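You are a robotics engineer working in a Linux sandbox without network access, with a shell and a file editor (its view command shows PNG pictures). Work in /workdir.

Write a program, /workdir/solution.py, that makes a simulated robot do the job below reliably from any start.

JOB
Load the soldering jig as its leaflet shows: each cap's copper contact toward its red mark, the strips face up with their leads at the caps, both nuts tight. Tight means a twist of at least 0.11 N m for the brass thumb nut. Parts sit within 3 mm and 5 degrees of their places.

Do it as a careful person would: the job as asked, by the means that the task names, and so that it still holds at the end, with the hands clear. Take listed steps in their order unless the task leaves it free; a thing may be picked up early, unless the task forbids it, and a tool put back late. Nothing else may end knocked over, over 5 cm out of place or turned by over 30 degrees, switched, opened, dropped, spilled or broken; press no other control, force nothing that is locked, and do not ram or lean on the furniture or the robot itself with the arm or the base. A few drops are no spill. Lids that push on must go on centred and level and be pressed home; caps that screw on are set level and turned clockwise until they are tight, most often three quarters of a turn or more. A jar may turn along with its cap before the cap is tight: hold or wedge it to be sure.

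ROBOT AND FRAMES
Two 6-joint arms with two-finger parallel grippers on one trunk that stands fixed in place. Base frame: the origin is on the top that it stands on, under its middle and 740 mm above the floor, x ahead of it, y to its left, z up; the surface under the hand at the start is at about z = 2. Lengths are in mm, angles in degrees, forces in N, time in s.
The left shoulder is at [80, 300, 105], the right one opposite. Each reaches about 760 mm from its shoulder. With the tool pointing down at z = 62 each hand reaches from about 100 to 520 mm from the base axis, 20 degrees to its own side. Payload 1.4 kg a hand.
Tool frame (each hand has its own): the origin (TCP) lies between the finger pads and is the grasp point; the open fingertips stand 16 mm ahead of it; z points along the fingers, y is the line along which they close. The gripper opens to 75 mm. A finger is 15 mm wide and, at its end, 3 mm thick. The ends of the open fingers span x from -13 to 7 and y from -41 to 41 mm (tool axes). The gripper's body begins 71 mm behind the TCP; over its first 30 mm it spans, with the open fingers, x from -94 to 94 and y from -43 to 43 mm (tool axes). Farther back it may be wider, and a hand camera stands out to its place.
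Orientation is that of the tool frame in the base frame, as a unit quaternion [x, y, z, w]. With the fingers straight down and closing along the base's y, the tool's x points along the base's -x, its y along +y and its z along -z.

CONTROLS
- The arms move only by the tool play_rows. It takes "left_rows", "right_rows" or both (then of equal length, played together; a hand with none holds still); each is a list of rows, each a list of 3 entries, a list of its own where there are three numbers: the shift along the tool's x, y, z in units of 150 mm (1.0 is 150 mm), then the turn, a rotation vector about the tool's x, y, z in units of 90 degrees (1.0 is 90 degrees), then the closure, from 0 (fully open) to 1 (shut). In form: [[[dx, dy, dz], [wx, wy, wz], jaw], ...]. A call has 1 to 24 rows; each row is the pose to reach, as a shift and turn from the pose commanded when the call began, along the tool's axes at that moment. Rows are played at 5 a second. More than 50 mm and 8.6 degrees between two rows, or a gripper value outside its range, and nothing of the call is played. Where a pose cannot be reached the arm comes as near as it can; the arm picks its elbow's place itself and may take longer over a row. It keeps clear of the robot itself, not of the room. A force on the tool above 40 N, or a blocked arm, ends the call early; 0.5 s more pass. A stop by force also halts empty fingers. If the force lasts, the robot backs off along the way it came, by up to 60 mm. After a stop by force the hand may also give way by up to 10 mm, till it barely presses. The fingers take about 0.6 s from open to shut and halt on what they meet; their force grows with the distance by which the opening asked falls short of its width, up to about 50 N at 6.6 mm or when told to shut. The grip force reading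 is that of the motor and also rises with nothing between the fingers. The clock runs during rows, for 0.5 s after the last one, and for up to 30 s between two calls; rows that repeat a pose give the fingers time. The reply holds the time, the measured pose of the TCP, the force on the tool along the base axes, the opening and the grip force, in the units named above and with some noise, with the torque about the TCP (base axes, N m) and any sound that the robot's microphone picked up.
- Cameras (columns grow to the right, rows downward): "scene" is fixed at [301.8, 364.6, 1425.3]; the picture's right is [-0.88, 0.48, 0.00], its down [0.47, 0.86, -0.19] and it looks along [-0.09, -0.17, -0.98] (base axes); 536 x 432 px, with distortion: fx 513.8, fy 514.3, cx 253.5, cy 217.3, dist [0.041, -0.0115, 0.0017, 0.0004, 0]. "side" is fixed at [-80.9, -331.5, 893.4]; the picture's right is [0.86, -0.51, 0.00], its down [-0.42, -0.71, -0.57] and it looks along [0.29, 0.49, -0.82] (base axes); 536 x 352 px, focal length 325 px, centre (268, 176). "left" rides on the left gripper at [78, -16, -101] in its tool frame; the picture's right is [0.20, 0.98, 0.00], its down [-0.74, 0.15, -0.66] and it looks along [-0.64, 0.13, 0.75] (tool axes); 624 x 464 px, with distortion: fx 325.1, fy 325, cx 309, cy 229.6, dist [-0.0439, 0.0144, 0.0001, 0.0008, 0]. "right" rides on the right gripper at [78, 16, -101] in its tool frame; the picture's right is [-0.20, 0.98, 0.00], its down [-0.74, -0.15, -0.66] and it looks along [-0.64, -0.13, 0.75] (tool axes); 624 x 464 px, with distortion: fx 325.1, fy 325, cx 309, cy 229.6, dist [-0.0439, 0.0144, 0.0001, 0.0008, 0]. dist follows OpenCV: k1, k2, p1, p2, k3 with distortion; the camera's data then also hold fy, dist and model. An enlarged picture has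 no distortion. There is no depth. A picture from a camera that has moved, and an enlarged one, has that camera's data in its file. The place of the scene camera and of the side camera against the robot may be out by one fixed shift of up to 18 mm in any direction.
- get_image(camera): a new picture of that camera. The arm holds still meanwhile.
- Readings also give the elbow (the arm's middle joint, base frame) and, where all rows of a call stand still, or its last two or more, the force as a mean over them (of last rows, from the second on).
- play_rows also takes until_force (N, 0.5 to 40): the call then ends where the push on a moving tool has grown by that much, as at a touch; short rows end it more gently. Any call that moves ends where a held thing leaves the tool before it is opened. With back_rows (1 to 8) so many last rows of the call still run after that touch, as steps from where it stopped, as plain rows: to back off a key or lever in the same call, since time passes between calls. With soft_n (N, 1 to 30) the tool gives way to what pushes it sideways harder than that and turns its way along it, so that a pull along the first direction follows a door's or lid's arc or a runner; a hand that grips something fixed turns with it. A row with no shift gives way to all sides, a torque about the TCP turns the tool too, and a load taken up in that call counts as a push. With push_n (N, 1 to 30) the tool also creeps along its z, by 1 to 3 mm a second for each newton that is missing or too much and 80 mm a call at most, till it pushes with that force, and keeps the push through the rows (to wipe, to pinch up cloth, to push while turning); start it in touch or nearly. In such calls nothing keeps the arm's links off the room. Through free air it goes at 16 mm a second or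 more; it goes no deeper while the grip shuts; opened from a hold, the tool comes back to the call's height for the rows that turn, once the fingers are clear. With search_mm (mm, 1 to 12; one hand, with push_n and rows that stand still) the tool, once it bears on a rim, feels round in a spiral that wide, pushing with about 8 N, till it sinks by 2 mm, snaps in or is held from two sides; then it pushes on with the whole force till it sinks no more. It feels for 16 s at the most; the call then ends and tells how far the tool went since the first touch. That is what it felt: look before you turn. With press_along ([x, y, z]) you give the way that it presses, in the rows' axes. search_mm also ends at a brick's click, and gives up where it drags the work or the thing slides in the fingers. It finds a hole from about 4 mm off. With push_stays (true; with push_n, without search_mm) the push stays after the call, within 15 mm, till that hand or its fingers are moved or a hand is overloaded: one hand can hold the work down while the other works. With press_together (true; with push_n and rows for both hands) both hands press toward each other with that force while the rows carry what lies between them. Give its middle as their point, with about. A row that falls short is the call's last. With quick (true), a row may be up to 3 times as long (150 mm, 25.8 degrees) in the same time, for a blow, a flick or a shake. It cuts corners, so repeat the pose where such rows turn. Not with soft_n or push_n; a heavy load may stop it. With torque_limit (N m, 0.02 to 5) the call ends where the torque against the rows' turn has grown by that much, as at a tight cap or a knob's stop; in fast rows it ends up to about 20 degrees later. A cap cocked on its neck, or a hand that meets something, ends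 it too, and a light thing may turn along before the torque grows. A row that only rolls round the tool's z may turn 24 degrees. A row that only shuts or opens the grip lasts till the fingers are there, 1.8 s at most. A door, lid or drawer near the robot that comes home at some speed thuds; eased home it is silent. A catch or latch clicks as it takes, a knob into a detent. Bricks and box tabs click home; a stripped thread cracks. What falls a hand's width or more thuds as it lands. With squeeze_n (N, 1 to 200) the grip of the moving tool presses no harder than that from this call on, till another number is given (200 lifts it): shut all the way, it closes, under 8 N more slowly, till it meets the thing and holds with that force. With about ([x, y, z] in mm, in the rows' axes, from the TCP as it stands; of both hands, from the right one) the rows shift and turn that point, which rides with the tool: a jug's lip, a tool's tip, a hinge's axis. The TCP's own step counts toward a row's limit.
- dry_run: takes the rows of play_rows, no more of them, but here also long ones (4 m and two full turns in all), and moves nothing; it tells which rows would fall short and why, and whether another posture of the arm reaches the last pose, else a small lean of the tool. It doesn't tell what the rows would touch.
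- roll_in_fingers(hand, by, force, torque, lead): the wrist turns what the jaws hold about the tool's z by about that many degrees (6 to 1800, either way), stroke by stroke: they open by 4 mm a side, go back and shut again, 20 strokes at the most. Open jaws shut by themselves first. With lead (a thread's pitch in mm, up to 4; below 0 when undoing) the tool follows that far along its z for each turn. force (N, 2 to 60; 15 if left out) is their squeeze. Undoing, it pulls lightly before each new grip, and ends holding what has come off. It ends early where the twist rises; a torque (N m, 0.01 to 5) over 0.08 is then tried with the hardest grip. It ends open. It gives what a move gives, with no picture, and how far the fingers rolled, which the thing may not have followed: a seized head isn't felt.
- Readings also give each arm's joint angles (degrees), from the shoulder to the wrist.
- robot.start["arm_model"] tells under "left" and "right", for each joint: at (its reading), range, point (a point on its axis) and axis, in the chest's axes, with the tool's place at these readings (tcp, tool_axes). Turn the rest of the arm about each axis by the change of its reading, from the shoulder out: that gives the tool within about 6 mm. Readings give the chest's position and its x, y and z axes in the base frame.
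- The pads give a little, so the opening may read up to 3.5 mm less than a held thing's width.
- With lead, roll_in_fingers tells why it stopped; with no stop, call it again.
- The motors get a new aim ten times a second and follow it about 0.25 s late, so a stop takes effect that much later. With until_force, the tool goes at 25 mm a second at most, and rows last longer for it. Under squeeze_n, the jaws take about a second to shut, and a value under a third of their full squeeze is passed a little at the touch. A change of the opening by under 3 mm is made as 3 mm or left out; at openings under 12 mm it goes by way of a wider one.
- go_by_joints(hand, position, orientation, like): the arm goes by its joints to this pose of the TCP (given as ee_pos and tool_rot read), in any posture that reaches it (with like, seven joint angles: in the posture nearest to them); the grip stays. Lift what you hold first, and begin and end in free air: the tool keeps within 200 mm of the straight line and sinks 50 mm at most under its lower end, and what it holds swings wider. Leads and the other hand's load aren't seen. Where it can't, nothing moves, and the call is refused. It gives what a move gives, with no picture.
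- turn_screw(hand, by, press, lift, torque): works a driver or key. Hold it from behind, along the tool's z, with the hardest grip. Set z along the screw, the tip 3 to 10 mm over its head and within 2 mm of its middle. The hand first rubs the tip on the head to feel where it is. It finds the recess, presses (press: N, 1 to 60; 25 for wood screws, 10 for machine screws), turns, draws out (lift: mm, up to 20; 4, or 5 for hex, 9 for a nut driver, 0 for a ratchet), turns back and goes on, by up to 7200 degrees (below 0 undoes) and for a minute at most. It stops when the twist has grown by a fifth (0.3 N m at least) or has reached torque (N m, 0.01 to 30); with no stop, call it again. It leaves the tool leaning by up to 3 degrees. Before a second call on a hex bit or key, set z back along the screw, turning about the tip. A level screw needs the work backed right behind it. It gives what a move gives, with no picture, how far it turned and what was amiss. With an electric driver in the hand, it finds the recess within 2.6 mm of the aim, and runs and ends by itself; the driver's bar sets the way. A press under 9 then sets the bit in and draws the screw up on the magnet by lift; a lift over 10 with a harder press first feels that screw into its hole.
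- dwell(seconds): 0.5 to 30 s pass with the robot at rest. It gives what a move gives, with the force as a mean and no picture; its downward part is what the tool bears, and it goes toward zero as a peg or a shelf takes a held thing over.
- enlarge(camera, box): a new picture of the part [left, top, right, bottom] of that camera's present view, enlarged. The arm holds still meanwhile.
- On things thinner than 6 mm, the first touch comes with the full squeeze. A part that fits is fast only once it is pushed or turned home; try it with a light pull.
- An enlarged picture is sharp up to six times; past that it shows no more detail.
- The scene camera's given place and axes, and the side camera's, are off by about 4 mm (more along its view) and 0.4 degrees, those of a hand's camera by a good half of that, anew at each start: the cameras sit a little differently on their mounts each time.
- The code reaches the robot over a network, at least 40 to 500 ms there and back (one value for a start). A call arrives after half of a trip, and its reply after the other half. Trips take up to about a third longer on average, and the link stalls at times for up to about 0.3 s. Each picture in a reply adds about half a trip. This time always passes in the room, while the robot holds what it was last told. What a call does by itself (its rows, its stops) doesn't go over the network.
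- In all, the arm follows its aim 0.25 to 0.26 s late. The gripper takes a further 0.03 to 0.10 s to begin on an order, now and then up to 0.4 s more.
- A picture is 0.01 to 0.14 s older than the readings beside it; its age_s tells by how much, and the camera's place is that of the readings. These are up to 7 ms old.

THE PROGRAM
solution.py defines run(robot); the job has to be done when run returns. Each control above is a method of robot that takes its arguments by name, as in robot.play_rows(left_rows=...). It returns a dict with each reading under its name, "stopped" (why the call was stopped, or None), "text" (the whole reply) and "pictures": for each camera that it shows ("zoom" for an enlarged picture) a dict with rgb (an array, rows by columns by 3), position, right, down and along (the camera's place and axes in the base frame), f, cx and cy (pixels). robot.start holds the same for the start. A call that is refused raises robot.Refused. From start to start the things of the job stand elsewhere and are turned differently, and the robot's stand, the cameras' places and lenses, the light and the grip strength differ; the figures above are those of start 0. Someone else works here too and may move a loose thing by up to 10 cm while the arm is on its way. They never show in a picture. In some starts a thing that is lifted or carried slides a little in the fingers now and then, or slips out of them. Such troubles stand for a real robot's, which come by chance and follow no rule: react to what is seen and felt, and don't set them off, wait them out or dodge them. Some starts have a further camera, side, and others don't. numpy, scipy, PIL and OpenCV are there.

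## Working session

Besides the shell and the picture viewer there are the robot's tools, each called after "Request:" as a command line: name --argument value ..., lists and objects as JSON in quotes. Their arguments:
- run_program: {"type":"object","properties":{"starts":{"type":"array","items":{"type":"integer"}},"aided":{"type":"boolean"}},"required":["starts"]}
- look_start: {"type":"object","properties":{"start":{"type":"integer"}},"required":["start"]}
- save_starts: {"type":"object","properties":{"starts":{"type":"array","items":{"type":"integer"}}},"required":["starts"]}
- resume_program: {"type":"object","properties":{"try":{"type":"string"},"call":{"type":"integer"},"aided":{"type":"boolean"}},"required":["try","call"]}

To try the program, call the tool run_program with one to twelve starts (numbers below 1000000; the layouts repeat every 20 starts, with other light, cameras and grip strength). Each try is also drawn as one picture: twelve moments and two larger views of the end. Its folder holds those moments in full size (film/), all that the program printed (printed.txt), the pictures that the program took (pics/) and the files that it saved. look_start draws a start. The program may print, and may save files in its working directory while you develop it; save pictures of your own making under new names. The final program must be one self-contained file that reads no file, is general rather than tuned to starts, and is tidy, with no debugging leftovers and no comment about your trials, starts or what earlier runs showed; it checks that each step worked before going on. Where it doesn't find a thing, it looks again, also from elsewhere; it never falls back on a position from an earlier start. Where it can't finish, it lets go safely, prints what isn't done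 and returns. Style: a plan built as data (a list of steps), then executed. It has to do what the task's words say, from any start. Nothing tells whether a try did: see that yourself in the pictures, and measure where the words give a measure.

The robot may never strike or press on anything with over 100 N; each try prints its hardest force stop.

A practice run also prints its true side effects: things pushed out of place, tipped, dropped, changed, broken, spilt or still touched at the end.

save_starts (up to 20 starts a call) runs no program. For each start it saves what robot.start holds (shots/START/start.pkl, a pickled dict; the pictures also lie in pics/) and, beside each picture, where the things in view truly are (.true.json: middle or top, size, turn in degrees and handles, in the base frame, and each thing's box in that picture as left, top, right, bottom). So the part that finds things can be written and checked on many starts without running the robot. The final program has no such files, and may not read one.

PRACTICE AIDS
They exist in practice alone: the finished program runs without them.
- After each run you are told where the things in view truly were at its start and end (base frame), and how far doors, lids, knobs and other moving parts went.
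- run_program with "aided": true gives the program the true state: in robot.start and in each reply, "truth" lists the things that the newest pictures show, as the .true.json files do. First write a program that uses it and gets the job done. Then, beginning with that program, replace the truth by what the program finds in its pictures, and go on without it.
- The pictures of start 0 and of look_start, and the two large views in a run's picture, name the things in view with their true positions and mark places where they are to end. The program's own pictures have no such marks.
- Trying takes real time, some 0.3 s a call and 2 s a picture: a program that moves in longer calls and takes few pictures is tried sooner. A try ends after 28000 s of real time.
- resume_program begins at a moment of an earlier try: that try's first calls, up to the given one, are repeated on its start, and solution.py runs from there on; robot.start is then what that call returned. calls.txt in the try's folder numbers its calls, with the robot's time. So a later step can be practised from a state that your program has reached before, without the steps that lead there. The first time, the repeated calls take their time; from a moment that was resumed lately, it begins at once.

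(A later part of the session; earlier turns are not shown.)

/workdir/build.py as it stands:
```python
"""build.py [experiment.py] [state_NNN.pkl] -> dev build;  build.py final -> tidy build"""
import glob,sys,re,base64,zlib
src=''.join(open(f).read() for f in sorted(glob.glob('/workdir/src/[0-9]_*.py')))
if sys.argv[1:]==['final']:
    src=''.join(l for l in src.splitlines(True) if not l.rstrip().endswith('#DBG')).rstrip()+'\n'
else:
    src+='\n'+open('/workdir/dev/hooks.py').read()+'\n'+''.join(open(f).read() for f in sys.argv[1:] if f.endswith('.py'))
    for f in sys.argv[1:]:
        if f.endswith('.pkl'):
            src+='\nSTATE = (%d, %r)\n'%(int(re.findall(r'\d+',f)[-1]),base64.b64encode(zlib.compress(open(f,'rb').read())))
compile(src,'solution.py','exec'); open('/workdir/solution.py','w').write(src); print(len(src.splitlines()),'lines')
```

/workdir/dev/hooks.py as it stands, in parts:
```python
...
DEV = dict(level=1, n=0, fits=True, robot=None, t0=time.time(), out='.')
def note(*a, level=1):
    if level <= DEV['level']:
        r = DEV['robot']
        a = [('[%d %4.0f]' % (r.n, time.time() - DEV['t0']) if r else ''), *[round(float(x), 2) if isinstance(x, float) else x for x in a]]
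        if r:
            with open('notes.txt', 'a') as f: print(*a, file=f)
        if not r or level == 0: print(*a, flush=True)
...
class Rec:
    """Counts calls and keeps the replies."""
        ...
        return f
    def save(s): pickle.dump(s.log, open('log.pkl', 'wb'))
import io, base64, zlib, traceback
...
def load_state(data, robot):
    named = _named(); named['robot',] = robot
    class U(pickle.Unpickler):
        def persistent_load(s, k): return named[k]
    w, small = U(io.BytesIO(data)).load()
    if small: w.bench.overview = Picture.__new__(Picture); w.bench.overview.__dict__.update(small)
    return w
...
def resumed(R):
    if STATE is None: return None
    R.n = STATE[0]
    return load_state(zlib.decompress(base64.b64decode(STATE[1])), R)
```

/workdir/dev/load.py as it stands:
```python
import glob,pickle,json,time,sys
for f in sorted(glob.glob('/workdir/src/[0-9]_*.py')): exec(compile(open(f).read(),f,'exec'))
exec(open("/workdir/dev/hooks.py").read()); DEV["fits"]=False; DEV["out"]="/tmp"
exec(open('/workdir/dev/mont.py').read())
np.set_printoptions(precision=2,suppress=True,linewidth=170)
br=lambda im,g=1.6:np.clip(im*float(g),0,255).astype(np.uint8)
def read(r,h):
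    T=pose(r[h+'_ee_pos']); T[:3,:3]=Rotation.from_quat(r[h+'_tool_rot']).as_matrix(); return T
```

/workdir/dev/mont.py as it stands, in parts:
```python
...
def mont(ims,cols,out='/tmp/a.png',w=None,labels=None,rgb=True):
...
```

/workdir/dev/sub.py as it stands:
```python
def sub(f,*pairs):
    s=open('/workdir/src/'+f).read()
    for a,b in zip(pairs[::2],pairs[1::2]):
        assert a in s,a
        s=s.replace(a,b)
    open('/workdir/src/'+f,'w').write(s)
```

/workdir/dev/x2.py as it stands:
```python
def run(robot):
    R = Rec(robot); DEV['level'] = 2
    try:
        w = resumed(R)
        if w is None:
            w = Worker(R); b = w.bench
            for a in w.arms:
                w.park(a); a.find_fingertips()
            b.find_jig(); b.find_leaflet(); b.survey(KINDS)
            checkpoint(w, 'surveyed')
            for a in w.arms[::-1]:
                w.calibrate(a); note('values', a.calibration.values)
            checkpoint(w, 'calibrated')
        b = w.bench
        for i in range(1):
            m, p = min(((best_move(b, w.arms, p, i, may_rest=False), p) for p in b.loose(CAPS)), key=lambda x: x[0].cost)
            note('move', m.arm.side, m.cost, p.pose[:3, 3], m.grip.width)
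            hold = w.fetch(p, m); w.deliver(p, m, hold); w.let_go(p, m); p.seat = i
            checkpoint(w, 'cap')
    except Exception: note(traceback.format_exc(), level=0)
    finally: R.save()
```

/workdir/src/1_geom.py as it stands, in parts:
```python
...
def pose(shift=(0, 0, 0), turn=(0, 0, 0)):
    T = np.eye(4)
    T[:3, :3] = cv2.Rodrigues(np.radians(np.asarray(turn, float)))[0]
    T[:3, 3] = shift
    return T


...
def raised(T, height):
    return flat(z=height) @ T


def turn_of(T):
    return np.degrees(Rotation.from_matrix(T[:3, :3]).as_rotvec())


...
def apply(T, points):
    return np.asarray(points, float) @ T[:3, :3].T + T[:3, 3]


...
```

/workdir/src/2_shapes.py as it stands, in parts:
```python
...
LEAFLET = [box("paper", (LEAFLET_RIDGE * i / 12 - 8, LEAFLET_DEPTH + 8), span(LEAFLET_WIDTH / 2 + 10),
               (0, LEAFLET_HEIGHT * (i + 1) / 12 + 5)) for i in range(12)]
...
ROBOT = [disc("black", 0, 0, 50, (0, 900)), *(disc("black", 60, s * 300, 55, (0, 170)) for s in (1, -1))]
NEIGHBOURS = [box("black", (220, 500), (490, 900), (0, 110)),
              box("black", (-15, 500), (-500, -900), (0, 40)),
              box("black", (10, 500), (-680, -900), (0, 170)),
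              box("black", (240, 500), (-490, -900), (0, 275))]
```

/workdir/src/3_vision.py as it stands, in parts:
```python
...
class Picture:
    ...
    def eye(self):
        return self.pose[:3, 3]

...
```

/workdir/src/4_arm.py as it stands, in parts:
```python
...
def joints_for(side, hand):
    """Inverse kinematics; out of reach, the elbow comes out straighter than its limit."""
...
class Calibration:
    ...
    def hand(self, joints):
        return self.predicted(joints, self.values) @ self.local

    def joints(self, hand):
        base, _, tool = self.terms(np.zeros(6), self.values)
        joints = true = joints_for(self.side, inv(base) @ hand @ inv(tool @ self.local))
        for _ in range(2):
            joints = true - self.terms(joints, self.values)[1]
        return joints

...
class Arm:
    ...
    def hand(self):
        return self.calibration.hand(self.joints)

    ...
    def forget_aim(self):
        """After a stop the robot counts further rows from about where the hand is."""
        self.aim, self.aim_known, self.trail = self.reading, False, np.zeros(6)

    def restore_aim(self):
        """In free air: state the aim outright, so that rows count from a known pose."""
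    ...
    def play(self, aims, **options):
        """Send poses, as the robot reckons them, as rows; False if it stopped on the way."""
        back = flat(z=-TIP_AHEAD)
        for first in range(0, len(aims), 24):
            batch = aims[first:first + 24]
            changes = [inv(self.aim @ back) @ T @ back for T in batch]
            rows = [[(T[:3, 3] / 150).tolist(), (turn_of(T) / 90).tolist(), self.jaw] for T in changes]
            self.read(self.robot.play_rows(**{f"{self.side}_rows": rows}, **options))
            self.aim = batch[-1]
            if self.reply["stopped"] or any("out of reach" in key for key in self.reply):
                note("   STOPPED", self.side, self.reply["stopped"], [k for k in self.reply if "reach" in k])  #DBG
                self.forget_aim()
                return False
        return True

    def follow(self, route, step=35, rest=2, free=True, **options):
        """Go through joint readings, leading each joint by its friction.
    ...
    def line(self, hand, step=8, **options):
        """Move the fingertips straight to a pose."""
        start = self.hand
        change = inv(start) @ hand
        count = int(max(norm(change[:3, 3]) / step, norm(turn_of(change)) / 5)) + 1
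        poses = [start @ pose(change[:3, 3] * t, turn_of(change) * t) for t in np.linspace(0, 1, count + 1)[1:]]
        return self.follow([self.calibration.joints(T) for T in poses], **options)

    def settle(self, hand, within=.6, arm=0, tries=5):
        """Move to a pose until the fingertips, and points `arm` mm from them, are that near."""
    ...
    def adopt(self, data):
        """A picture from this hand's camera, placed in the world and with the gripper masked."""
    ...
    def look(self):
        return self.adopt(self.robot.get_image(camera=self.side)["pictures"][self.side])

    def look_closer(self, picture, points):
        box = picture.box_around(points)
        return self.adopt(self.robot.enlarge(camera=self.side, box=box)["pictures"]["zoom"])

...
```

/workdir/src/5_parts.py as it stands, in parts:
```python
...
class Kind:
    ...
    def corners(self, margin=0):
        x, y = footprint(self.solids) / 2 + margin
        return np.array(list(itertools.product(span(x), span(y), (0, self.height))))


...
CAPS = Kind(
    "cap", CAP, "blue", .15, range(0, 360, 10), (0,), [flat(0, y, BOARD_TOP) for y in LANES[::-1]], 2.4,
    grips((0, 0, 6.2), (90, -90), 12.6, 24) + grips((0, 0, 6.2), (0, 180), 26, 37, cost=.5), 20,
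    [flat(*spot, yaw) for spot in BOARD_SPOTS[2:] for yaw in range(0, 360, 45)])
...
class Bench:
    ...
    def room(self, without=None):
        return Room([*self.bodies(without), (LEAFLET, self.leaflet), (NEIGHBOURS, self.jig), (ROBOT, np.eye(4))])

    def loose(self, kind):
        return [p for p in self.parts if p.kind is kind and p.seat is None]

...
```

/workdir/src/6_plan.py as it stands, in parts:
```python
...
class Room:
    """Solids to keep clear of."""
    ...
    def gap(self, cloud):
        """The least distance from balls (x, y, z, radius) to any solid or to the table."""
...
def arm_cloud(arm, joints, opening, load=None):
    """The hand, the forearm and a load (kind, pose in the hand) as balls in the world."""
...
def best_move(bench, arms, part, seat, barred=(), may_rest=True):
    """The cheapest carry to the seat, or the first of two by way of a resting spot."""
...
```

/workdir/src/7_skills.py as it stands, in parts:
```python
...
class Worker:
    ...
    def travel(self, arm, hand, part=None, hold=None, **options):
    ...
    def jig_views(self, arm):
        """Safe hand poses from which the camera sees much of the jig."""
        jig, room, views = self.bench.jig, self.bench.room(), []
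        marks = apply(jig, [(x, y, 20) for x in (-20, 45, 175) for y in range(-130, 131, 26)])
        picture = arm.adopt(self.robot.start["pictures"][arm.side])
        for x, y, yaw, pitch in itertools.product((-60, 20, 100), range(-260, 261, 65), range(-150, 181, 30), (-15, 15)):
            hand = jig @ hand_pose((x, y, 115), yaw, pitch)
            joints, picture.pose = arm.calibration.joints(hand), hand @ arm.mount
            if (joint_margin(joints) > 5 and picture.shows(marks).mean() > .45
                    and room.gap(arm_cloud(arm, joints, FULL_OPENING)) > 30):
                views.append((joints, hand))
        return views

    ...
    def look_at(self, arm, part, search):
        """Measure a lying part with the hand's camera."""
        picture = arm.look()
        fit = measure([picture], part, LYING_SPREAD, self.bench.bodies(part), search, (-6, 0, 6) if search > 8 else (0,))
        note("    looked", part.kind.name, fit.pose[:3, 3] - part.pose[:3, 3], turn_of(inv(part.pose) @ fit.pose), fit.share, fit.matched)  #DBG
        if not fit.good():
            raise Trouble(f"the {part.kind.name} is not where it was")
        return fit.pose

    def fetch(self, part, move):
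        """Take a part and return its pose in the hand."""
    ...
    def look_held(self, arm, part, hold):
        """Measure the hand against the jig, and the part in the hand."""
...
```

```bash
cd /workdir/runs/010_start0 && cat notes.txt; ls; cat calls.txt | head -50
```

```text
[4    5] fingertips left [-0.29  1.67  3.53] 0.8
[8    9] fingertips right [ 0.07  1.   -0.92] 1.0
[10   10] jig [218.45 146.13  11.67] [0.13 0.09 0.04] 0.76
[10   11] leaflet [245. -72.] 4.04 0.83
[19   16]   spotted cap 0.38 0.97 [ -4.1  378.85   1.93] -150.63
[20   16]   spotted cap 0.37 0.96 [ 74.04 311.83   2.32] -30.52
[21   17]   spotted cap 0.37 0.97 [ -5.4  305.07   2.07] 23.68
[22   18]   spotted cap 0.36 0.93 [ 90.4  406.93   2.25] -53.38
[23   19]   spotted cap 0.34 0.95 [297.38 311.83   2.2 ] -133.16
[24   20]   spotted keeper plate 0.64 0.97 [144.91 213.36   1.57] 87.14
[25   21]   spotted strip 0.86 0.93 [  67.95 -253.8    24.51] -0.02
[26   22]   spotted strip 0.86 0.93 [  67.8  -315.87   24.54] -0.07
[27   22]   spotted strip 0.8 0.92 [  67.79 -378.04   24.48] -0.09
[28   23]   spotted strip 0.8 0.92 [  67.95 -346.78   24.52] -0.03
[29   24]   spotted strip 0.78 0.94 [  67.96 -284.89   24.44] -0.03
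[30   25]   spotted pressure bar 0.33 0.74 [ -47.44 -174.97    2.04] 1.67
[31   25]   spotted nut 0.71 0.86 [ 162.51 -181.65    1.96] 1.18
[32   26]   spotted nut 0.71 0.68 [ 225.11 -323.07    2.  ] 0.05
[32   26] == checkpoint 32 surveyed
[32   26]     route -33.19 240 140
[32   26] Traceback (most recent call last):
  File "solution.py", line 1379, in run
    w.calibrate(a); note('values', a.calibration.values)
    ~~~~~~~~~~~^^^
  File "solution.py", line 1195, in calibrate
    self.travel(arm, hand, heights=(115, 140))
    ~~~~~~~~~~~^^^^^^^^^^^^^^^^^^^^^^^^^^^^^^^
  File "solution.py", line 1154, in travel
    if not arm.follow(route_to(arm, hand, self.bench.room(part), round(arm.width), load, **options)):
                      ~~~~~~~~^^^^^^^^^^^^^^^^^^^^^^^^^^^^^^^^^^^^^^^^^^^^^^^^^^^^^^^^^^^^^^^^^^^^^
  File "solution.py", line 1108, in route_to
    raise Trouble(f"the {arm.side} arm has no clear way")
<run_path>.Trouble: the right arm has no clear way

calls.txt
film
film.png
fit_009_001_JIG.jpg
fit_010_002_JIG.jpg
fit_019_003_CAP.jpg
fit_020_004_CAP.jpg
fit_021_005_CAP.jpg
fit_022_006_CAP.jpg
fit_023_007_CAP.jpg
fit_024_008_PLATE.jpg
fit_025_009_STRIP.jpg
fit_026_010_STRIP.jpg
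fit_027_011_STRIP.jpg
fit_028_012_STRIP.jpg
fit_029_013_STRIP.jpg
fit_030_014_BAR.jpg
fit_031_015_NUT.jpg
fit_032_016_NUT.jpg
log.pkl
notes.txt
pics
printed.txt
solution.py
state_032.pkl
1 0.8 s go_by_joints
2 5.5 s play_rows
3 5.5 s get_image
4 5.7 s enlarge
5 6.5 s go_by_joints
6 11.1 s play_rows
7 11.2 s get_image
8 11.3 s enlarge
9 11.4 s get_image
10 11.8 s enlarge
11 12.4 s enlarge
12 12.5 s enlarge
13 12.6 s enlarge
14 12.7 s enlarge
15 12.8 s enlarge
16 12.9 s enlarge
17 13.0 s enlarge
18 13.1 s enlarge
19 13.3 s enlarge
20 13.6 s enlarge
21 13.9 s enlarge
22 14.3 s enlarge
23 14.6 s enlarge
24 15.3 s enlarge
25 16.0 s enlarge
26 16.1 s enlarge
27 16.3 s enlarge
28 16.4 s enlarge
29 16.6 s enlarge
30 17.1 s enlarge
31 17.4 s enlarge
32 17.5 s enlarge
```

```bash
cd /workdir && cat > dev/st.py <<'EOF'
exec(open('dev/load.py').read())
def state(run,n=None):
    d=glob.glob(f'/workdir/runs/{run}*')[0]
    class R: pass
    r=R(); r.start=pickle.load(open(d+'/log.pkl','rb'))[0][2]
    f=sorted(glob.glob(d+'/state_*.pkl'))[-1] if n is None else d+'/state_%03d.pkl'%n
    return load_state(open(f,'rb').read(),r)
def logof(run): return pickle.load(open(glob.glob(f'/workdir/runs/{run}*')[0]+'/log.pkl','rb'))
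EOF
export OPENBLAS_NUM_THREADS=1; python3 - <<'EOF'
exec(open('dev/st.py').read())
w=state('010'); a=w.arms[1]; b=w.bench
v=w.jig_views(a); print(len(v))
print(a.joints, a.hand[:3,3])
print(b.room().gap(arm_cloud(a,a.joints,75)))
q,h=v[len(v)//2]; print(q,h[:3,3])
for name,bodies in dict(leaf=[(LEAFLET,b.leaflet)],nb=[(NEIGHBOURS,b.jig)],rob=[(ROBOT,np.eye(4))]).items():
    r=Room(bodies); print(name,np.array([r.gap(arm_cloud(a,x,75)) for x in np.linspace(a.joints,q,12)]))
for q,h in v: print(q,(inv(b.jig)@h)[:3,3])
EOF
```

```text
44
[ 0.29 24.84 72.9  81.92  0.46  0.75] [ 399.3  -296.27  114.5 ]
-33.38167279270493
[ 65.48  32.89  59.6   81.16 -13.62  64.68] [238.5   81.15 115.  ]
leaf [ 96.    65.86  50.37  52.89  59.56  69.47  82.91 100.44 108.83 109.26 110.03 111.16]
nb [-33.38   4.96  43.44  82.07 109.67 109.17 108.83 108.7  108.83 109.26 110.03 111.16]
rob [111.74 111.7  110.99 110.3  109.67 109.17 108.83 108.7  108.83 109.26  90.15  65.96]
[ 62.76 -17.91 117.47  67.73  -8.04  31.82] [ -60. -260.  115.]
[ 62.12 -18.72 118.18  65.55  -0.54   2.  ] [ -60. -260.  115.]
[ 61.46 -18.1  117.64  67.22   7.11 -27.76] [ -60. -260.  115.]
[ 68.71  -5.65 107.98  62.83  -2.23   8.37] [ -60. -195.  115.]
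[ 67.57  -1.22 103.28  75.93  14.87 -82.21] [ -60. -195.  115.]
[62.35 23.85 78.27 77.27 14.99 92.38] [-60. -65. 115.]
[ 45.92  -8.12 110.12  63.43   3.62 -13.66] [  20. -260.  115.]
[ 45.45  -6.82 108.75  67.26  10.47 -43.61] [  20. -260.  115.]
[ 45.17  -4.46 106.38  74.08  14.47 -74.36] [  20. -260.  115.]
[  45.17   -1.71  103.79   81.86   14.49 -105.37] [  20. -260.  115.]
[54.95  3.1  99.35 63.89 -6.26 24.15] [  20. -195.  115.]
[54.5   2.66 99.9  62.5   1.43 -5.36] [  20. -195.  115.]
[ 54.07   3.59  98.74  65.44   8.75 -35.04] [  20. -195.  115.]
[ 53.78   5.7   96.16  71.98  13.7  -65.52] [  20. -195.  115.]
[ 53.72   8.45  92.96  80.27  14.91 -96.55] [  20. -195.  115.]
[ 61.19  17.59  81.8   73.24 -13.1   60.3 ] [  20. -130.  115.]
[60.92 15.53 84.77 66.75 -7.63 30.01] [  20. -130.  115.]
[60.55 14.79 85.86 64.35 -0.13  0.49] [  20. -130.  115.]
[ 60.18  15.48  84.84  66.6    7.41 -29.02] [  20. -130.  115.]
[ 59.9   17.51  81.92  72.97  12.97 -59.28] [  20. -130.  115.]
[ 74.39  24.03  78.04  81.72 -14.52 -75.17] [  20. -130.  115.]
[ 59.8   20.41  77.88  81.77  15.   -90.25] [  20. -130.  115.]
[ 65.48  32.89  59.6   81.16 -13.62  64.68] [ 20. -65. 115.]
[65.27 30.1  64.22 73.33 -8.59 34.3 ] [ 20. -65. 115.]
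[64.96 28.94 66.17 69.94 -1.27  4.75] [ 20. -65. 115.]
[ 64.63  29.53  65.17  71.69   6.38 -24.65] [ 20. -65. 115.]
[ 64.38  31.82  61.35  78.23  12.34 -54.74] [ 20. -65. 115.]
[ 35.4    5.39  96.89  64.04   6.2  -23.9 ] [ 100. -260.  115.]
[ 35.06   7.11  94.69  69.46  12.24 -54.04] [ 100. -260.  115.]
[ 34.91   9.73  91.48  77.49  14.94 -84.96] [ 100. -260.  115.]
[44.35 14.37 86.36 64.72 -3.67 13.84] [ 100. -195.  115.]
[ 43.96  14.41  86.3   64.86   4.11 -15.56] [ 100. -195.  115.]
[ 43.63  15.86  84.2   69.48  10.81 -45.42] [ 100. -195.  115.]
[ 43.45  18.43  80.59  77.43  14.58 -76.14] [ 100. -195.  115.]
[ 58.57  16.32  88.5   74.78 -14.99 -91.53] [ 100. -195.  115.]
[50.96 26.05 70.41 69.49 -5.3  20.26] [ 100. -130.  115.]
[50.62 25.73 70.92 68.54  2.43 -9.11] [ 100. -130.  115.]
[ 50.31  27.06  68.76  72.54   9.52 -38.76] [ 100. -130.  115.]
[ 50.11  29.84  64.3   80.61  14.07 -69.28] [ 100. -130.  115.]
[ 63.39  30.39  68.61  81.9  -14.97 -86.54] [ 100. -130.  115.]
[ 45.02  35.73  60.23  80.08  14.48 105.47] [100. -65. 115.]
[56.11 42.42 44.15 79.89 -6.53 25.29] [100. -65. 115.]
[55.82 41.47 45.91 77.66  1.09 -4.09] [100. -65. 115.]
[ 55.53  43.18  42.76  81.61   8.43 -33.59] [100. -65. 115.]
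```

```bash
cd /workdir && python3 - <<'EOF'
exec(open('dev/sub.py').read())
sub('7_skills.py','picture = arm.adopt(self.robot.start["pictures"][arm.side])','picture = arm.look()')
EOF
python3 build.py dev/x2.py
```

```text
1388 lines
```

Request:
run_program --starts '[0]'

```text
start 0: the program ran to its end; ended at 138 s after 94 calls; force stops 0; side effects: none; picture: runs/011_start0/film.png
truly, at the start (base frame, mm): blue switch cap middle [200.0, 445.0, 8.0], turned -156.0 degrees; short led strip middle [259.0, -114.0, 27.0], turned 180.0 degrees; blue switch cap middle [201.0, 519.0, 8.0], turned 29.0 degrees; short led strip middle [259.0, -145.0, 27.0], turned 180.0 degrees; blue switch cap middle [279.0, 451.0, 8.0], turned 150.0 degrees; short led strip middle [259.0, -176.0, 27.0], turned 180.0 degrees; blue switch cap middle [296.0, 547.0, 8.0], turned 127.0 degrees; short led strip middle [259.0, -207.0, 27.0], turned 180.0 degrees; blue switch cap middle [503.0, 451.0, 8.0], turned 47.0 degrees; short led strip middle [259.0, -238.0, 27.0], turned 180.0 degrees; keeper plate middle [350.0, 346.0, 13.0], turned -3.0 degrees; pressure bar middle [158.0, -35.0, 9.0], turned -88.0 degrees; brass thumb nut middle [367.0, -42.0, 9.0], turned -167.0 degrees; brass thumb nut middle [430.0, -183.0, 9.0], turned 161.0 degrees; scrap tray middle [265.0, -420.0, 16.0], turned -87.0 degrees; jig leaflet middle [546.0, 74.0, 135.0], turned -86.0 degrees
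truly, at the end (base frame, mm): blue switch cap middle [200.0, 445.0, 8.0], turned -156.0 degrees; short led strip middle [259.0, -114.0, 27.0], turned 180.0 degrees; blue switch cap middle [206.0, 36.0, 22.0], turned -180.0 degrees; short led strip middle [259.0, -145.0, 27.0], turned 180.0 degrees; blue switch cap middle [279.0, 451.0, 8.0], turned 150.0 degrees; short led strip middle [259.0, -176.0, 27.0], turned 180.0 degrees; blue switch cap middle [296.0, 547.0, 8.0], turned 127.0 degrees; short led strip middle [259.0, -207.0, 27.0], turned 180.0 degrees; blue switch cap middle [503.0, 451.0, 8.0], turned 47.0 degrees; short led strip middle [259.0, -238.0, 27.0], turned 180.0 degrees; keeper plate middle [350.0, 346.0, 13.0], turned -3.0 degrees; pressure bar middle [158.0, -35.0, 9.0], turned -88.0 degrees; brass thumb nut middle [367.0, -42.0, 9.0], turned -167.0 degrees; brass thumb nut middle [430.0, -183.0, 9.0], turned 161.0 degrees; reflector middle [275.0, -580.0, 144.0], turned -90.0 degrees; lens bezel middle [275.0, -580.0, 142.0], turned -90.0 degrees
```

```bash
cd /workdir/runs/011_start0 && tail -n +19 notes.txt; ls
```

```text
[32   21] == checkpoint 32 surveyed
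[33   22]     route 23.05 240 115
[36   28]     jig seen [10.21  8.83  0.03] [ 0.75 -0.68 -0.1 ] 0.94 734
[36   28]     route 77.66 None 115
[39   32]     jig seen [1.39 3.06 1.66] [-0.01 -0.05  0.  ] 0.8 513
[39   32]     route 75.14 None 115
[42   37]     jig seen [ 0.14  2.95 -2.02] [ 0.42 -0.11 -0.5 ] 0.85 398
[42   37]     route 36.15 None 115
[44   40]     jig seen [ 0.22 -0.84  2.03] [0.36 0.2  0.35] 0.91 418
[44   40]     route 41.51 None 115
[46   42]     jig seen [-0.85  1.57 -0.89] [ 0.01 -0.2   0.12] 0.93 560
[46   42] values [ 8.27  5.45 -1.07 -0.22 -0.22  0.03 -0.14  0.37 -1.6   0.21  0.18  0.07 -0.09  2.7  -1.11  0.89 -0.06 -1.78  0.01 -0.01  0.01]
[47   43]     route 70.76 None 45
[49   47]     route 71.17 None 115
[52   52]     jig seen [ 8.09 13.51 -4.41] [0.85 2.27 0.95] 0.72 605
[52   52]     route 79.27 None 115
[54   55]     jig seen [ 8.02 -6.92 -1.01] [-1.98  0.95  0.6 ] 0.92 391
[54   55]     route 35.34 None 115
[57   59]     jig seen [ 5.25  1.23 -0.38] [0.24 0.82 0.6 ] 0.79 414
[57   59]     route 54.98 None 115
[59   62]     jig seen [ 1.56  4.22 -2.41] [ 1.33 -0.12  0.08] 0.88 495
[59   62]     route 33.58 None 115
[62   66]     jig seen [1.36 0.39 0.14] [ 0.73 -0.13  0.32] 0.75 546
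[62   66] values [24.68 10.8   4.02  0.21 -0.75  0.09  0.43  1.14  2.29 -0.92 -1.48  0.01 -0.04 -1.16  0.84  0.02 -0.49  2.97 -0.21 -0.18 -0.05]
[62   66] == checkpoint 62 calibrated
[62   67] move left 0.0 [214.06 524.97   1.9 ] 12.6
[63   67]     route 22.2 None 45
[66   72]     looked cap [-0.52  2.17  0.96] [-0.07  0.05  0.44] 0.82 96
[67   73]       settle [ 0.44 -1.41  0.53] [-0.2   0.35 -0.57]
[68   74]       settle [ 0.4  -0.52  0.16] [-0.11  0.04 -0.31]
[69   75]     looked cap [-0.44 -0.44  1.24] [-0.05  0.03 -1.33] 0.83 111
[71   76]       settle [ 0.39  0.08 -0.16] [ 0.04  0.   -0.15]
[72   76]     at grasp [-0.14 -0.99  0.34] [ 0.03  0.   -0.15] [-0.1, 0.8, 1.2]
[73   77]       settle [ 0.23 -1.9  -0.24] [-0.43  0.13  0.11]
[74   78]       settle [1.26 0.64 0.65] [ 0.19  0.05 -0.15]
[75   79]     gripped 12.4 17.6 [-0.09 -1.54 -0.86] [0.26 0.15 0.  ]
[76   80]     route 25.39 None 65
[79   87]     jig seen [ 1.91 -1.51  0.25] [ 0.15 -0.01  0.03] 0.8 443
[79   87]     held [-1.31 -0.27 -1.06] [ 0.04 -1.55  0.03] 0.78 59
[80   88]       settle [ 1.25 -0.13  0.24] [-0.02  0.08  0.59]
[81   89]       settle [ 2.1  -0.61  0.71] [-0.01 -0.09  0.35]
[82   90]       settle [ 1.31 -0.37 -0.32] [-0.18 -0.08  0.35]
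[83   91]       settle [-0.35  1.33  0.23] [ 0.05  0.34 -0.14]
[84   91]       settle [ 1.11 -0.5   0.45] [-0.01 -0.41 -0.22]
[85   93]     jig seen [ 0.49  0.41 -0.44] [ 0.19 -0.09 -0.06] 0.79 448
[85   93]     held [-0.19 -0.01  0.45] [ 0.21 -0.25 -0.12] 0.61 47
[86   94]       settle [0.05 1.08 0.43] [ 0.16  0.28 -0.04]
[87   95]       settle [-0.19 -1.    0.15] [-0.17 -0.2   0.21]
[88   95]       settle [-0.24  0.01 -0.06] [ 0.16 -0.04  0.04]
[88   95]     above [-0.26  0.01  3.84] [-0.04  0.16 -0.04] [-0.1, 1.6, 1.4]
[89   97]     pressed [0.41 0.08 0.98] [-0.04 -0.33 -0.14] [0.6, -3.8, 12.6]
[90   98]     jig seen [-0.79 -0.63  1.04] [-0.25  0.06 -0.1 ] 0.83 473
[90   98]     held [-0.51  0.19  0.63] [-0.39  1.33  0.18] 0.5 39
[90   98]     seen [1.09 0.08 1.29] [ 0.97 -0.69 -0.51] [0.6, -3.8, 12.6]
[94  101]     jig seen [ 0.57 -0.1  -1.37] [ 0.07 -0.05  0.09] 0.78 452
[94  101]     left [1.37 0.33 2.41] [-0.   -2.32 -0.  ] 0.62
[94  101] == checkpoint 94 cap
calls.txt
film
film.png
fit_009_001_JIG.jpg
fit_010_002_JIG.jpg
fit_019_003_CAP.jpg
fit_020_004_CAP.jpg
fit_021_005_CAP.jpg
fit_022_006_CAP.jpg
fit_023_007_CAP.jpg
fit_024_008_PLATE.jpg
fit_025_009_STRIP.jpg
fit_026_010_STRIP.jpg
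fit_027_011_STRIP.jpg
fit_028_012_STRIP.jpg
fit_029_013_STRIP.jpg
fit_030_014_BAR.jpg
fit_031_015_NUT.jpg
fit_032_016_NUT.jpg
fit_036_017_JIG.jpg
fit_039_018_JIG.jpg
fit_042_019_JIG.jpg
fit_044_020_JIG.jpg
fit_046_021_JIG.jpg
fit_052_022_JIG.jpg
fit_054_023_JIG.jpg
fit_057_024_JIG.jpg
fit_059_025_JIG.jpg
fit_062_026_JIG.jpg
fit_066_027_CAP.jpg
fit_069_028_CAP.jpg
fit_079_029_JIG.jpg
fit_079_030_CAP.jpg
fit_085_031_JIG.jpg
fit_085_032_CAP.jpg
fit_090_033_JIG.jpg
fit_090_034_CAP.jpg
fit_094_035_JIG.jpg
fit_094_036_CAP.jpg
log.pkl
notes.txt
pics
printed.txt
solution.py
state_032.pkl
state_062.pkl
state_094.pkl
```

```bash
cd /workdir/runs/011_start0 && python3 - <<'EOF'
import cv2,numpy as np
exec(open('/workdir/dev/mont.py').read())
fs=['fit_066_027_CAP.jpg','fit_069_028_CAP.jpg','fit_085_031_JIG.jpg','fit_085_032_CAP.jpg','fit_090_034_CAP.jpg','fit_094_036_CAP.jpg']
mont([cv2.imread(f) for f in fs],2,rgb=False,labels=fs,w=860)
EOF
```

```text
(no output)
```

View /tmp/a.png

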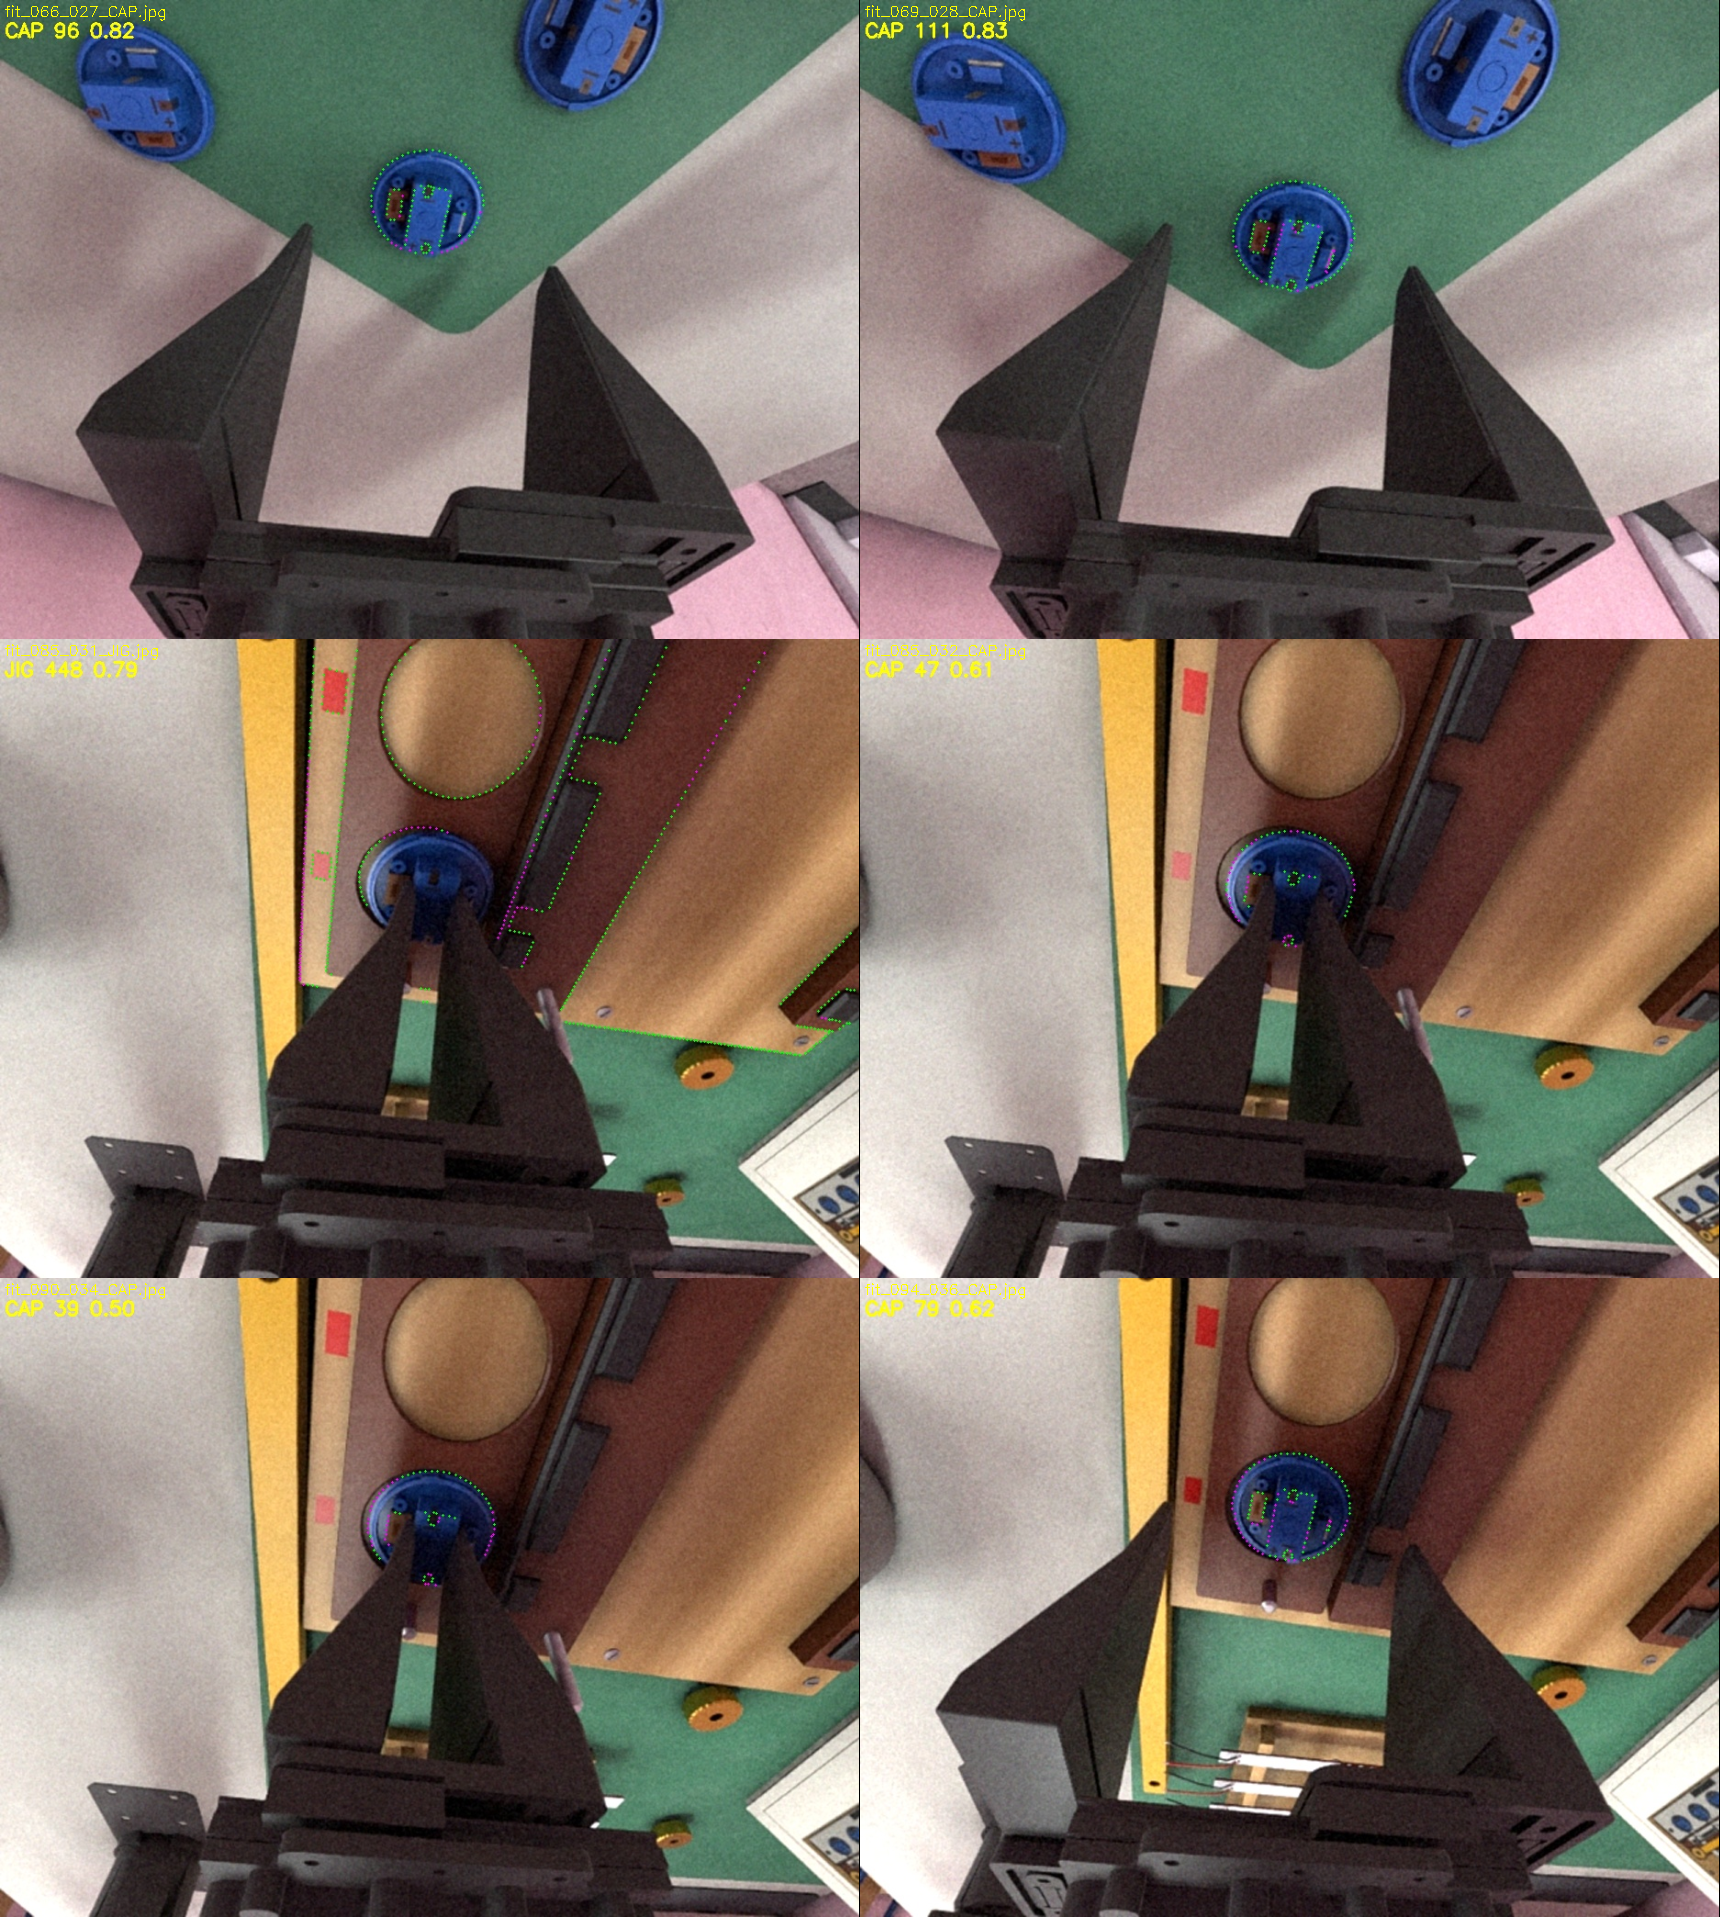

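```bash
cd /workdir && cat >> dev/hooks.py <<'EOF'
def truth(word, near=None):
    """Things of the newest reply that has a truth."""
    for l in DEV['robot'].log[::-1]:
        if 'truth' in l[2]:
            t = l[2]['truth']; t = t['things'] if isinstance(t, dict) else t
            t = [x for x in t if word in x['name']]
            if near is not None: t = sorted(t, key=lambda x: norm(np.array(x['centre'][:2]) - near[:2]))[:1]
            return [(x['centre'], x['yaw'], x['tilt'], x['foot_top_z']) for x in t]
EOF
cat > dev/x3.py <<'EOF'
def run(robot):
    R = Rec(robot, False); DEV['level'] = 1; DEV['fits'] = False
    try:
        w = resumed(R); b = w.bench
        m, p = min(((best_move(b, w.arms, p, 1, may_rest=False), p) for p in b.loose(CAPS)), key=lambda x: x[0].cost)
        arm, goal = m.arm, m.goal
        hold = w.fetch(p, m)
        w.travel(arm, raised(goal, 18) @ inv(hold), p, hold)
        hold = w.look_held(arm, p, hold)
        def at(x=0, y=0, z=0, tilt=(0, 0, 0)): return goal @ pose((x, y, z), tilt) @ inv(hold)
        def glide(poses, **k): return arm.follow([arm.calibration.joints(T) for T in poses], free=False, **k)
        def miss(tag):
            T = inv(goal) @ arm.hand @ hold
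            note('   ', tag, T[:3, 3], turn_of(T), arm.reply['left_contact_force'])
        for how in ('tilt', 'spiral', 'search'):
            for ox, oy in ((0, 0), (1.3, 0), (-1.3, 0), (0, 1.3), (0, -1.3)):
                note(how, ox, oy)
                arm.restore_aim(); arm.line(at(ox, oy, 9)); 
                hold = w.look_held(arm, p, hold)
                if how == 'tilt':
                    t = (0, -5, 0)
                    arm.settle(at(ox + 2, oy, 6, t), .8, tries=3)
                    glide([at(ox + 2, oy, z, t) for z in (4, 2.5, 1.5, 1)] + [at(ox + x, oy, 1, t) for x in (1, 0, -1, -2)]
                          + [at(ox - 2, oy, 1 - .5 * i, (0, -5 + 1.25 * i, 0)) for i in (1, 2, 3, 4)] + [at(ox + x, oy, -1) for x in (-1, 0)])
                if how == 'spiral':
                    arm.settle(at(ox, oy, 4.5), .8, tries=3)
                    r = np.r_[np.linspace(0, 2.5, 30), np.linspace(2.5, 0, 13)]
                    glide([at(ox, oy, z) for z in (3, 1.5, .5)] + [at(ox + q * np.cos(i * .8), oy + q * np.sin(i * .8), -.5) for i, q in enumerate(r)])
                if how == 'search':
                    arm.settle(at(ox, oy, 4.5), .8, tries=3)
                    arm.play([arm.aim] * 3, push_n=6, search_mm=3); note(arm.reply['text'][-300:], [k for k in arm.reply]) if ox == oy else note({k: v for k, v in arm.reply.items() if 'left' not in k and 'right' not in k and k not in ('text', 'pictures', 'truth') and 'chest' not in k})
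                    arm.forget_aim()
                miss('end'); arm.look(); note('    truth', truth('cap', goal[:3, 3]))
                arm.line(raised(arm.hand, 7))
    except Exception: note(traceback.format_exc(), level=0)
    finally: R.save()
EOF
python3 build.py dev/x3.py runs/011_start0/state_062.pkl
```

```text
1413 lines
```

Request:
resume_program --try "011_start0" --call 62 --aided true

```text
start 0: the program ran to its end; ended at 165 s after 52 calls; force stops 0; side effects: jig cap2 is still touched; picture: runs/012_start0/film.png
truly, at the start (base frame, mm): blue switch cap middle [200.0, 445.0, 8.0], turned -156.0 degrees; short led strip middle [259.0, -114.0, 27.0], turned 180.0 degrees; blue switch cap middle [201.0, 519.0, 8.0], turned 29.0 degrees; short led strip middle [259.0, -145.0, 27.0], turned 180.0 degrees; blue switch cap middle [279.0, 451.0, 8.0], turned 150.0 degrees; short led strip middle [259.0, -176.0, 27.0], turned 180.0 degrees; blue switch cap middle [296.0, 547.0, 8.0], turned 127.0 degrees; short led strip middle [259.0, -207.0, 27.0], turned 180.0 degrees; blue switch cap middle [503.0, 451.0, 8.0], turned 47.0 degrees; short led strip middle [259.0, -238.0, 27.0], turned 180.0 degrees; keeper plate middle [350.0, 346.0, 13.0], turned -3.0 degrees; pressure bar middle [158.0, -35.0, 9.0], turned -88.0 degrees; brass thumb nut middle [367.0, -42.0, 9.0], turned -167.0 degrees; brass thumb nut middle [430.0, -183.0, 9.0], turned 161.0 degrees; scrap tray middle [265.0, -420.0, 16.0], turned -87.0 degrees; jig leaflet middle [546.0, 74.0, 135.0], turned -86.0 degrees
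truly, at the end (base frame, mm): blue switch cap middle [200.0, 445.0, 8.0], turned -156.0 degrees; short led strip middle [259.0, -114.0, 27.0], turned 180.0 degrees; blue switch cap middle [205.0, 87.0, 28.0], turned -180.0 degrees; short led strip middle [259.0, -145.0, 27.0], turned 180.0 degrees; blue switch cap middle [279.0, 451.0, 8.0], turned 150.0 degrees; short led strip middle [259.0, -176.0, 27.0], turned 180.0 degrees; blue switch cap middle [296.0, 547.0, 8.0], turned 127.0 degrees; short led strip middle [259.0, -207.0, 27.0], turned 180.0 degrees; blue switch cap middle [503.0, 451.0, 8.0], turned 47.0 degrees; short led strip middle [259.0, -238.0, 27.0], turned 180.0 degrees; keeper plate middle [350.0, 346.0, 13.0], turned -3.0 degrees; pressure bar middle [158.0, -35.0, 9.0], turned -88.0 degrees; brass thumb nut middle [367.0, -42.0, 9.0], turned -167.0 degrees; brass thumb nut middle [430.0, -183.0, 9.0], turned 161.0 degrees; reflector middle [275.0, -580.0, 144.0], turned -90.0 degrees; lens bezel middle [275.0, -580.0, 142.0], turned -90.0 degrees
[114  112] Traceback (most recent call last):
  File "solution.py", line 1394, in run
    hold = w.look_held(arm, p, hold)
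  File "solution.py", line 1255, in look_held
    raise Trouble(f"the {part.kind.name} is not in the fingers as it was taken")
<run_path>.Trouble: the cap is not in the fingers as it was taken
```

```bash
cd /workdir/runs/012* && cat notes.txt | cut -c1-420
```

```text
[66   55]     looked cap [-0.42  2.1   0.54] [-0.09  0.    0.71] 0.75 89
[69   57]     looked cap [-0.68 -0.53  0.95] [-0.16  0.07 -1.23] 0.77 103
[73   59]     at grasp [ 0.31 -1.08  0.1 ] [ 0.33 -0.17 -0.03] [0.8, -0.7, 1.3]
[76   62]     gripped 12.4 18.0 [-0.63 -1.51 -0.75] [0.36 0.1  0.22]
[80   70]     held [-1.94 -0.29 -1.83] [ 0.24 -1.33 -0.23] 0.79 60
[80   70] tilt 0 0
[82   72]     held [-0.11  0.    0.33] [ 0.11 -0.55  0.01] 0.72 55
[84   77]     end [1.54 0.88 2.31] [ 0.14 -0.23  0.31] [-2.4, 0.3, 8.0]
[85   77]     truth [([208.0, 89.0, 23.0], 180.0, 3, [15.0, 31.0])]
[86   78] tilt 1.3 0
[88   80]     held [-0.26  0.17  0.21] [-0.15  0.47  0.18] 0.58 44
[90   84]     end [2.62 0.98 2.32] [ 0.23 -0.33  0.33] [-2.7, 1.3, 8.3]
[91   85]     truth [([208.0, 89.0, 23.0], -180.0, 2, [16.0, 30.0])]
[92   86] tilt -1.3 0
[94   88]     held [ 0.48  0.01 -1.05] [-0.32 -0.16  0.03] 0.51 39
[96   92]     end [-0.32  0.85  0.79] [ 0.54 -0.58  0.52] [-1.3, 2.0, 4.3]
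[97   93]     truth [([205.0, 88.0, 21.0], -180.0, 1, [14.0, 28.0])]
[98   94] tilt 0 1.3
[100   95]     held [ 0.07 -0.11 -0.13] [-0.06 -0.22  0.11] 0.58 45
[102   99]     end [0.46 1.2  2.12] [ 0.05 -0.37  0.15] [-3.1, -0.2, 9.0]
[103  100]     truth [([207.0, 89.0, 23.0], -180.0, 3, [15.0, 31.0])]
[104  101] tilt 0 -1.3
[106  102]     held [ 0.05  0.13 -0.56] [-0.37  0.63 -0.03] 0.55 42
[110  109]     end [1.57 0.61 2.34] [ 0.37 -0.89  0.21] [-2.0, 2.1, 7.8]
[111  110]     truth [([207.0, 88.0, 23.0], -180.0, 3, [15.0, 31.0])]
[112  111] spiral 0 0
[114  112]     held [-0.75 -0.09  0.85] [-0.13  0.2  -0.04] 0.35 26
[114  112] Traceback (most recent call last):
  File "solution.py", line 1394, in run
    hold = w.look_held(arm, p, hold)
  File "solution.py", line 1255, in look_held
    raise Trouble(f"the {part.kind.name} is not in the fingers as it was taken")
<run_path>.Trouble: the cap is not in the fingers as it was taken
```

```bash
cd /workdir && python3 - <<'EOF'
exec(open('dev/sub.py').read())
sub('4_arm.py','''            self.aim = batch[-1]
''','''            self.aim = batch[-1]
            dev_trace(self, options)  #DBG
''')
s=open('dev/hooks.py').read()
s+='''
TRACE = []
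def dev_trace(a, options):
    TRACE.append(dict(n=DEV['robot'].n, side=a.side, aim=joints_for(a.side, a.aim), q=a.joints, bias=a.bias.copy(), trail=a.trail.copy(), opt=options,
                      F=np.array(a.reply[a.side + '_contact_force']), M=np.array(a.reply[a.side + '_wrist_torque'])))
def extras(r): return {k: v for k, v in r.items() if v is not None and not k.startswith(('left_', 'right_', 'chest')) and k not in ('text', 'pictures', 'truth', 'time')}
'''
s=s.replace("def save(s): pickle.dump(s.log, open('log.pkl', 'wb'))","def save(s): pickle.dump(s.log, open('log.pkl', 'wb')); pickle.dump(TRACE, open('trace.pkl', 'wb'))")
open('dev/hooks.py','w').write(s)
EOF
cat > dev/x3.py <<'EOF'
def run(robot):
    R = Rec(robot, True); DEV['level'] = 1; DEV['fits'] = False
    try:
        w = resumed(R); b = w.bench
        m, p = min(((best_move(b, w.arms, p, 1, may_rest=False), p) for p in b.loose(CAPS)), key=lambda x: x[0].cost)
        arm, goal = m.arm, m.goal
        hold = w.fetch(p, m)
        w.travel(arm, raised(goal, 18) @ inv(hold), p, hold)
        hold = w.look_held(arm, p, hold)
        def at(x=0, y=0, z=0, tilt=(0, 0, 0)): return goal @ pose((x, y, z), tilt) @ inv(hold)
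        def glide(poses, **k): return arm.follow([arm.calibration.joints(T) for T in poses], free=False, **k)
        def miss(tag):
            T = inv(goal) @ arm.hand @ hold
            note('   ', tag, T[:3, 3], turn_of(T), arm.reply['left_contact_force'])
        for how in ('search', 'spiral', 'press'):
            for ox, oy in ((0, 0), (1.3, 0), (-1.3, 0), (0, 1.3), (0, -1.3))[:5 if how != 'press' else 1]:
                note(how, ox, oy)
                arm.restore_aim(); arm.line(at(ox, oy, 9)); 
                try: hold = w.look_held(arm, p, hold)
                except Trouble: pass
                arm.look_closer(arm.look(), apply(p.pose, CAPS.corners(12)))
                if how == 'spiral':
                    arm.settle(at(ox, oy, 4.5), .8, tries=3); miss('above')
                    r = np.r_[np.linspace(0, 4, 30), np.linspace(4, 0, 13)]
                    glide([at(ox, oy, z) for z in (3, 1.5, 1)] + [at(ox + q * np.cos(i * .8), oy + q * np.sin(i * .8), .5) for i, q in enumerate(r)])
                if how == 'search':
                    arm.settle(at(ox, oy, 4.5), .8, tries=3); miss('above')
                    arm.play([arm.aim] * 3, push_n=4, search_mm=3); note(extras(arm.reply))
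                    arm.forget_aim()
                if how == 'press':
                    arm.settle(at(3, 0, 5), .8, tries=3)
                    for z in (3, 2, 1, 0, -2, -4, -6, -4, -2, 0): glide([at(3, 0, z)]); miss(str(z))
                    for z in (2, 4, 6, 8, 4, 0, -4, -8, 0): glide([at(3, z, 0)]); miss('y' + str(z))
                    for z in (0, -3, -6, -9, -3, 3, 6): glide([at(z, 0, 0)]); miss('x' + str(z))
                miss('end'); arm.look(); note('    truth', truth('cap', goal[:3, 3]))
                arm.line(raised(arm.hand, 7), free=False)
    except Exception: note(traceback.format_exc(), level=0)
    finally: R.save()
EOF
python3 build.py dev/x3.py runs/011_start0/state_062.pkl
```

```text
1422 lines
```

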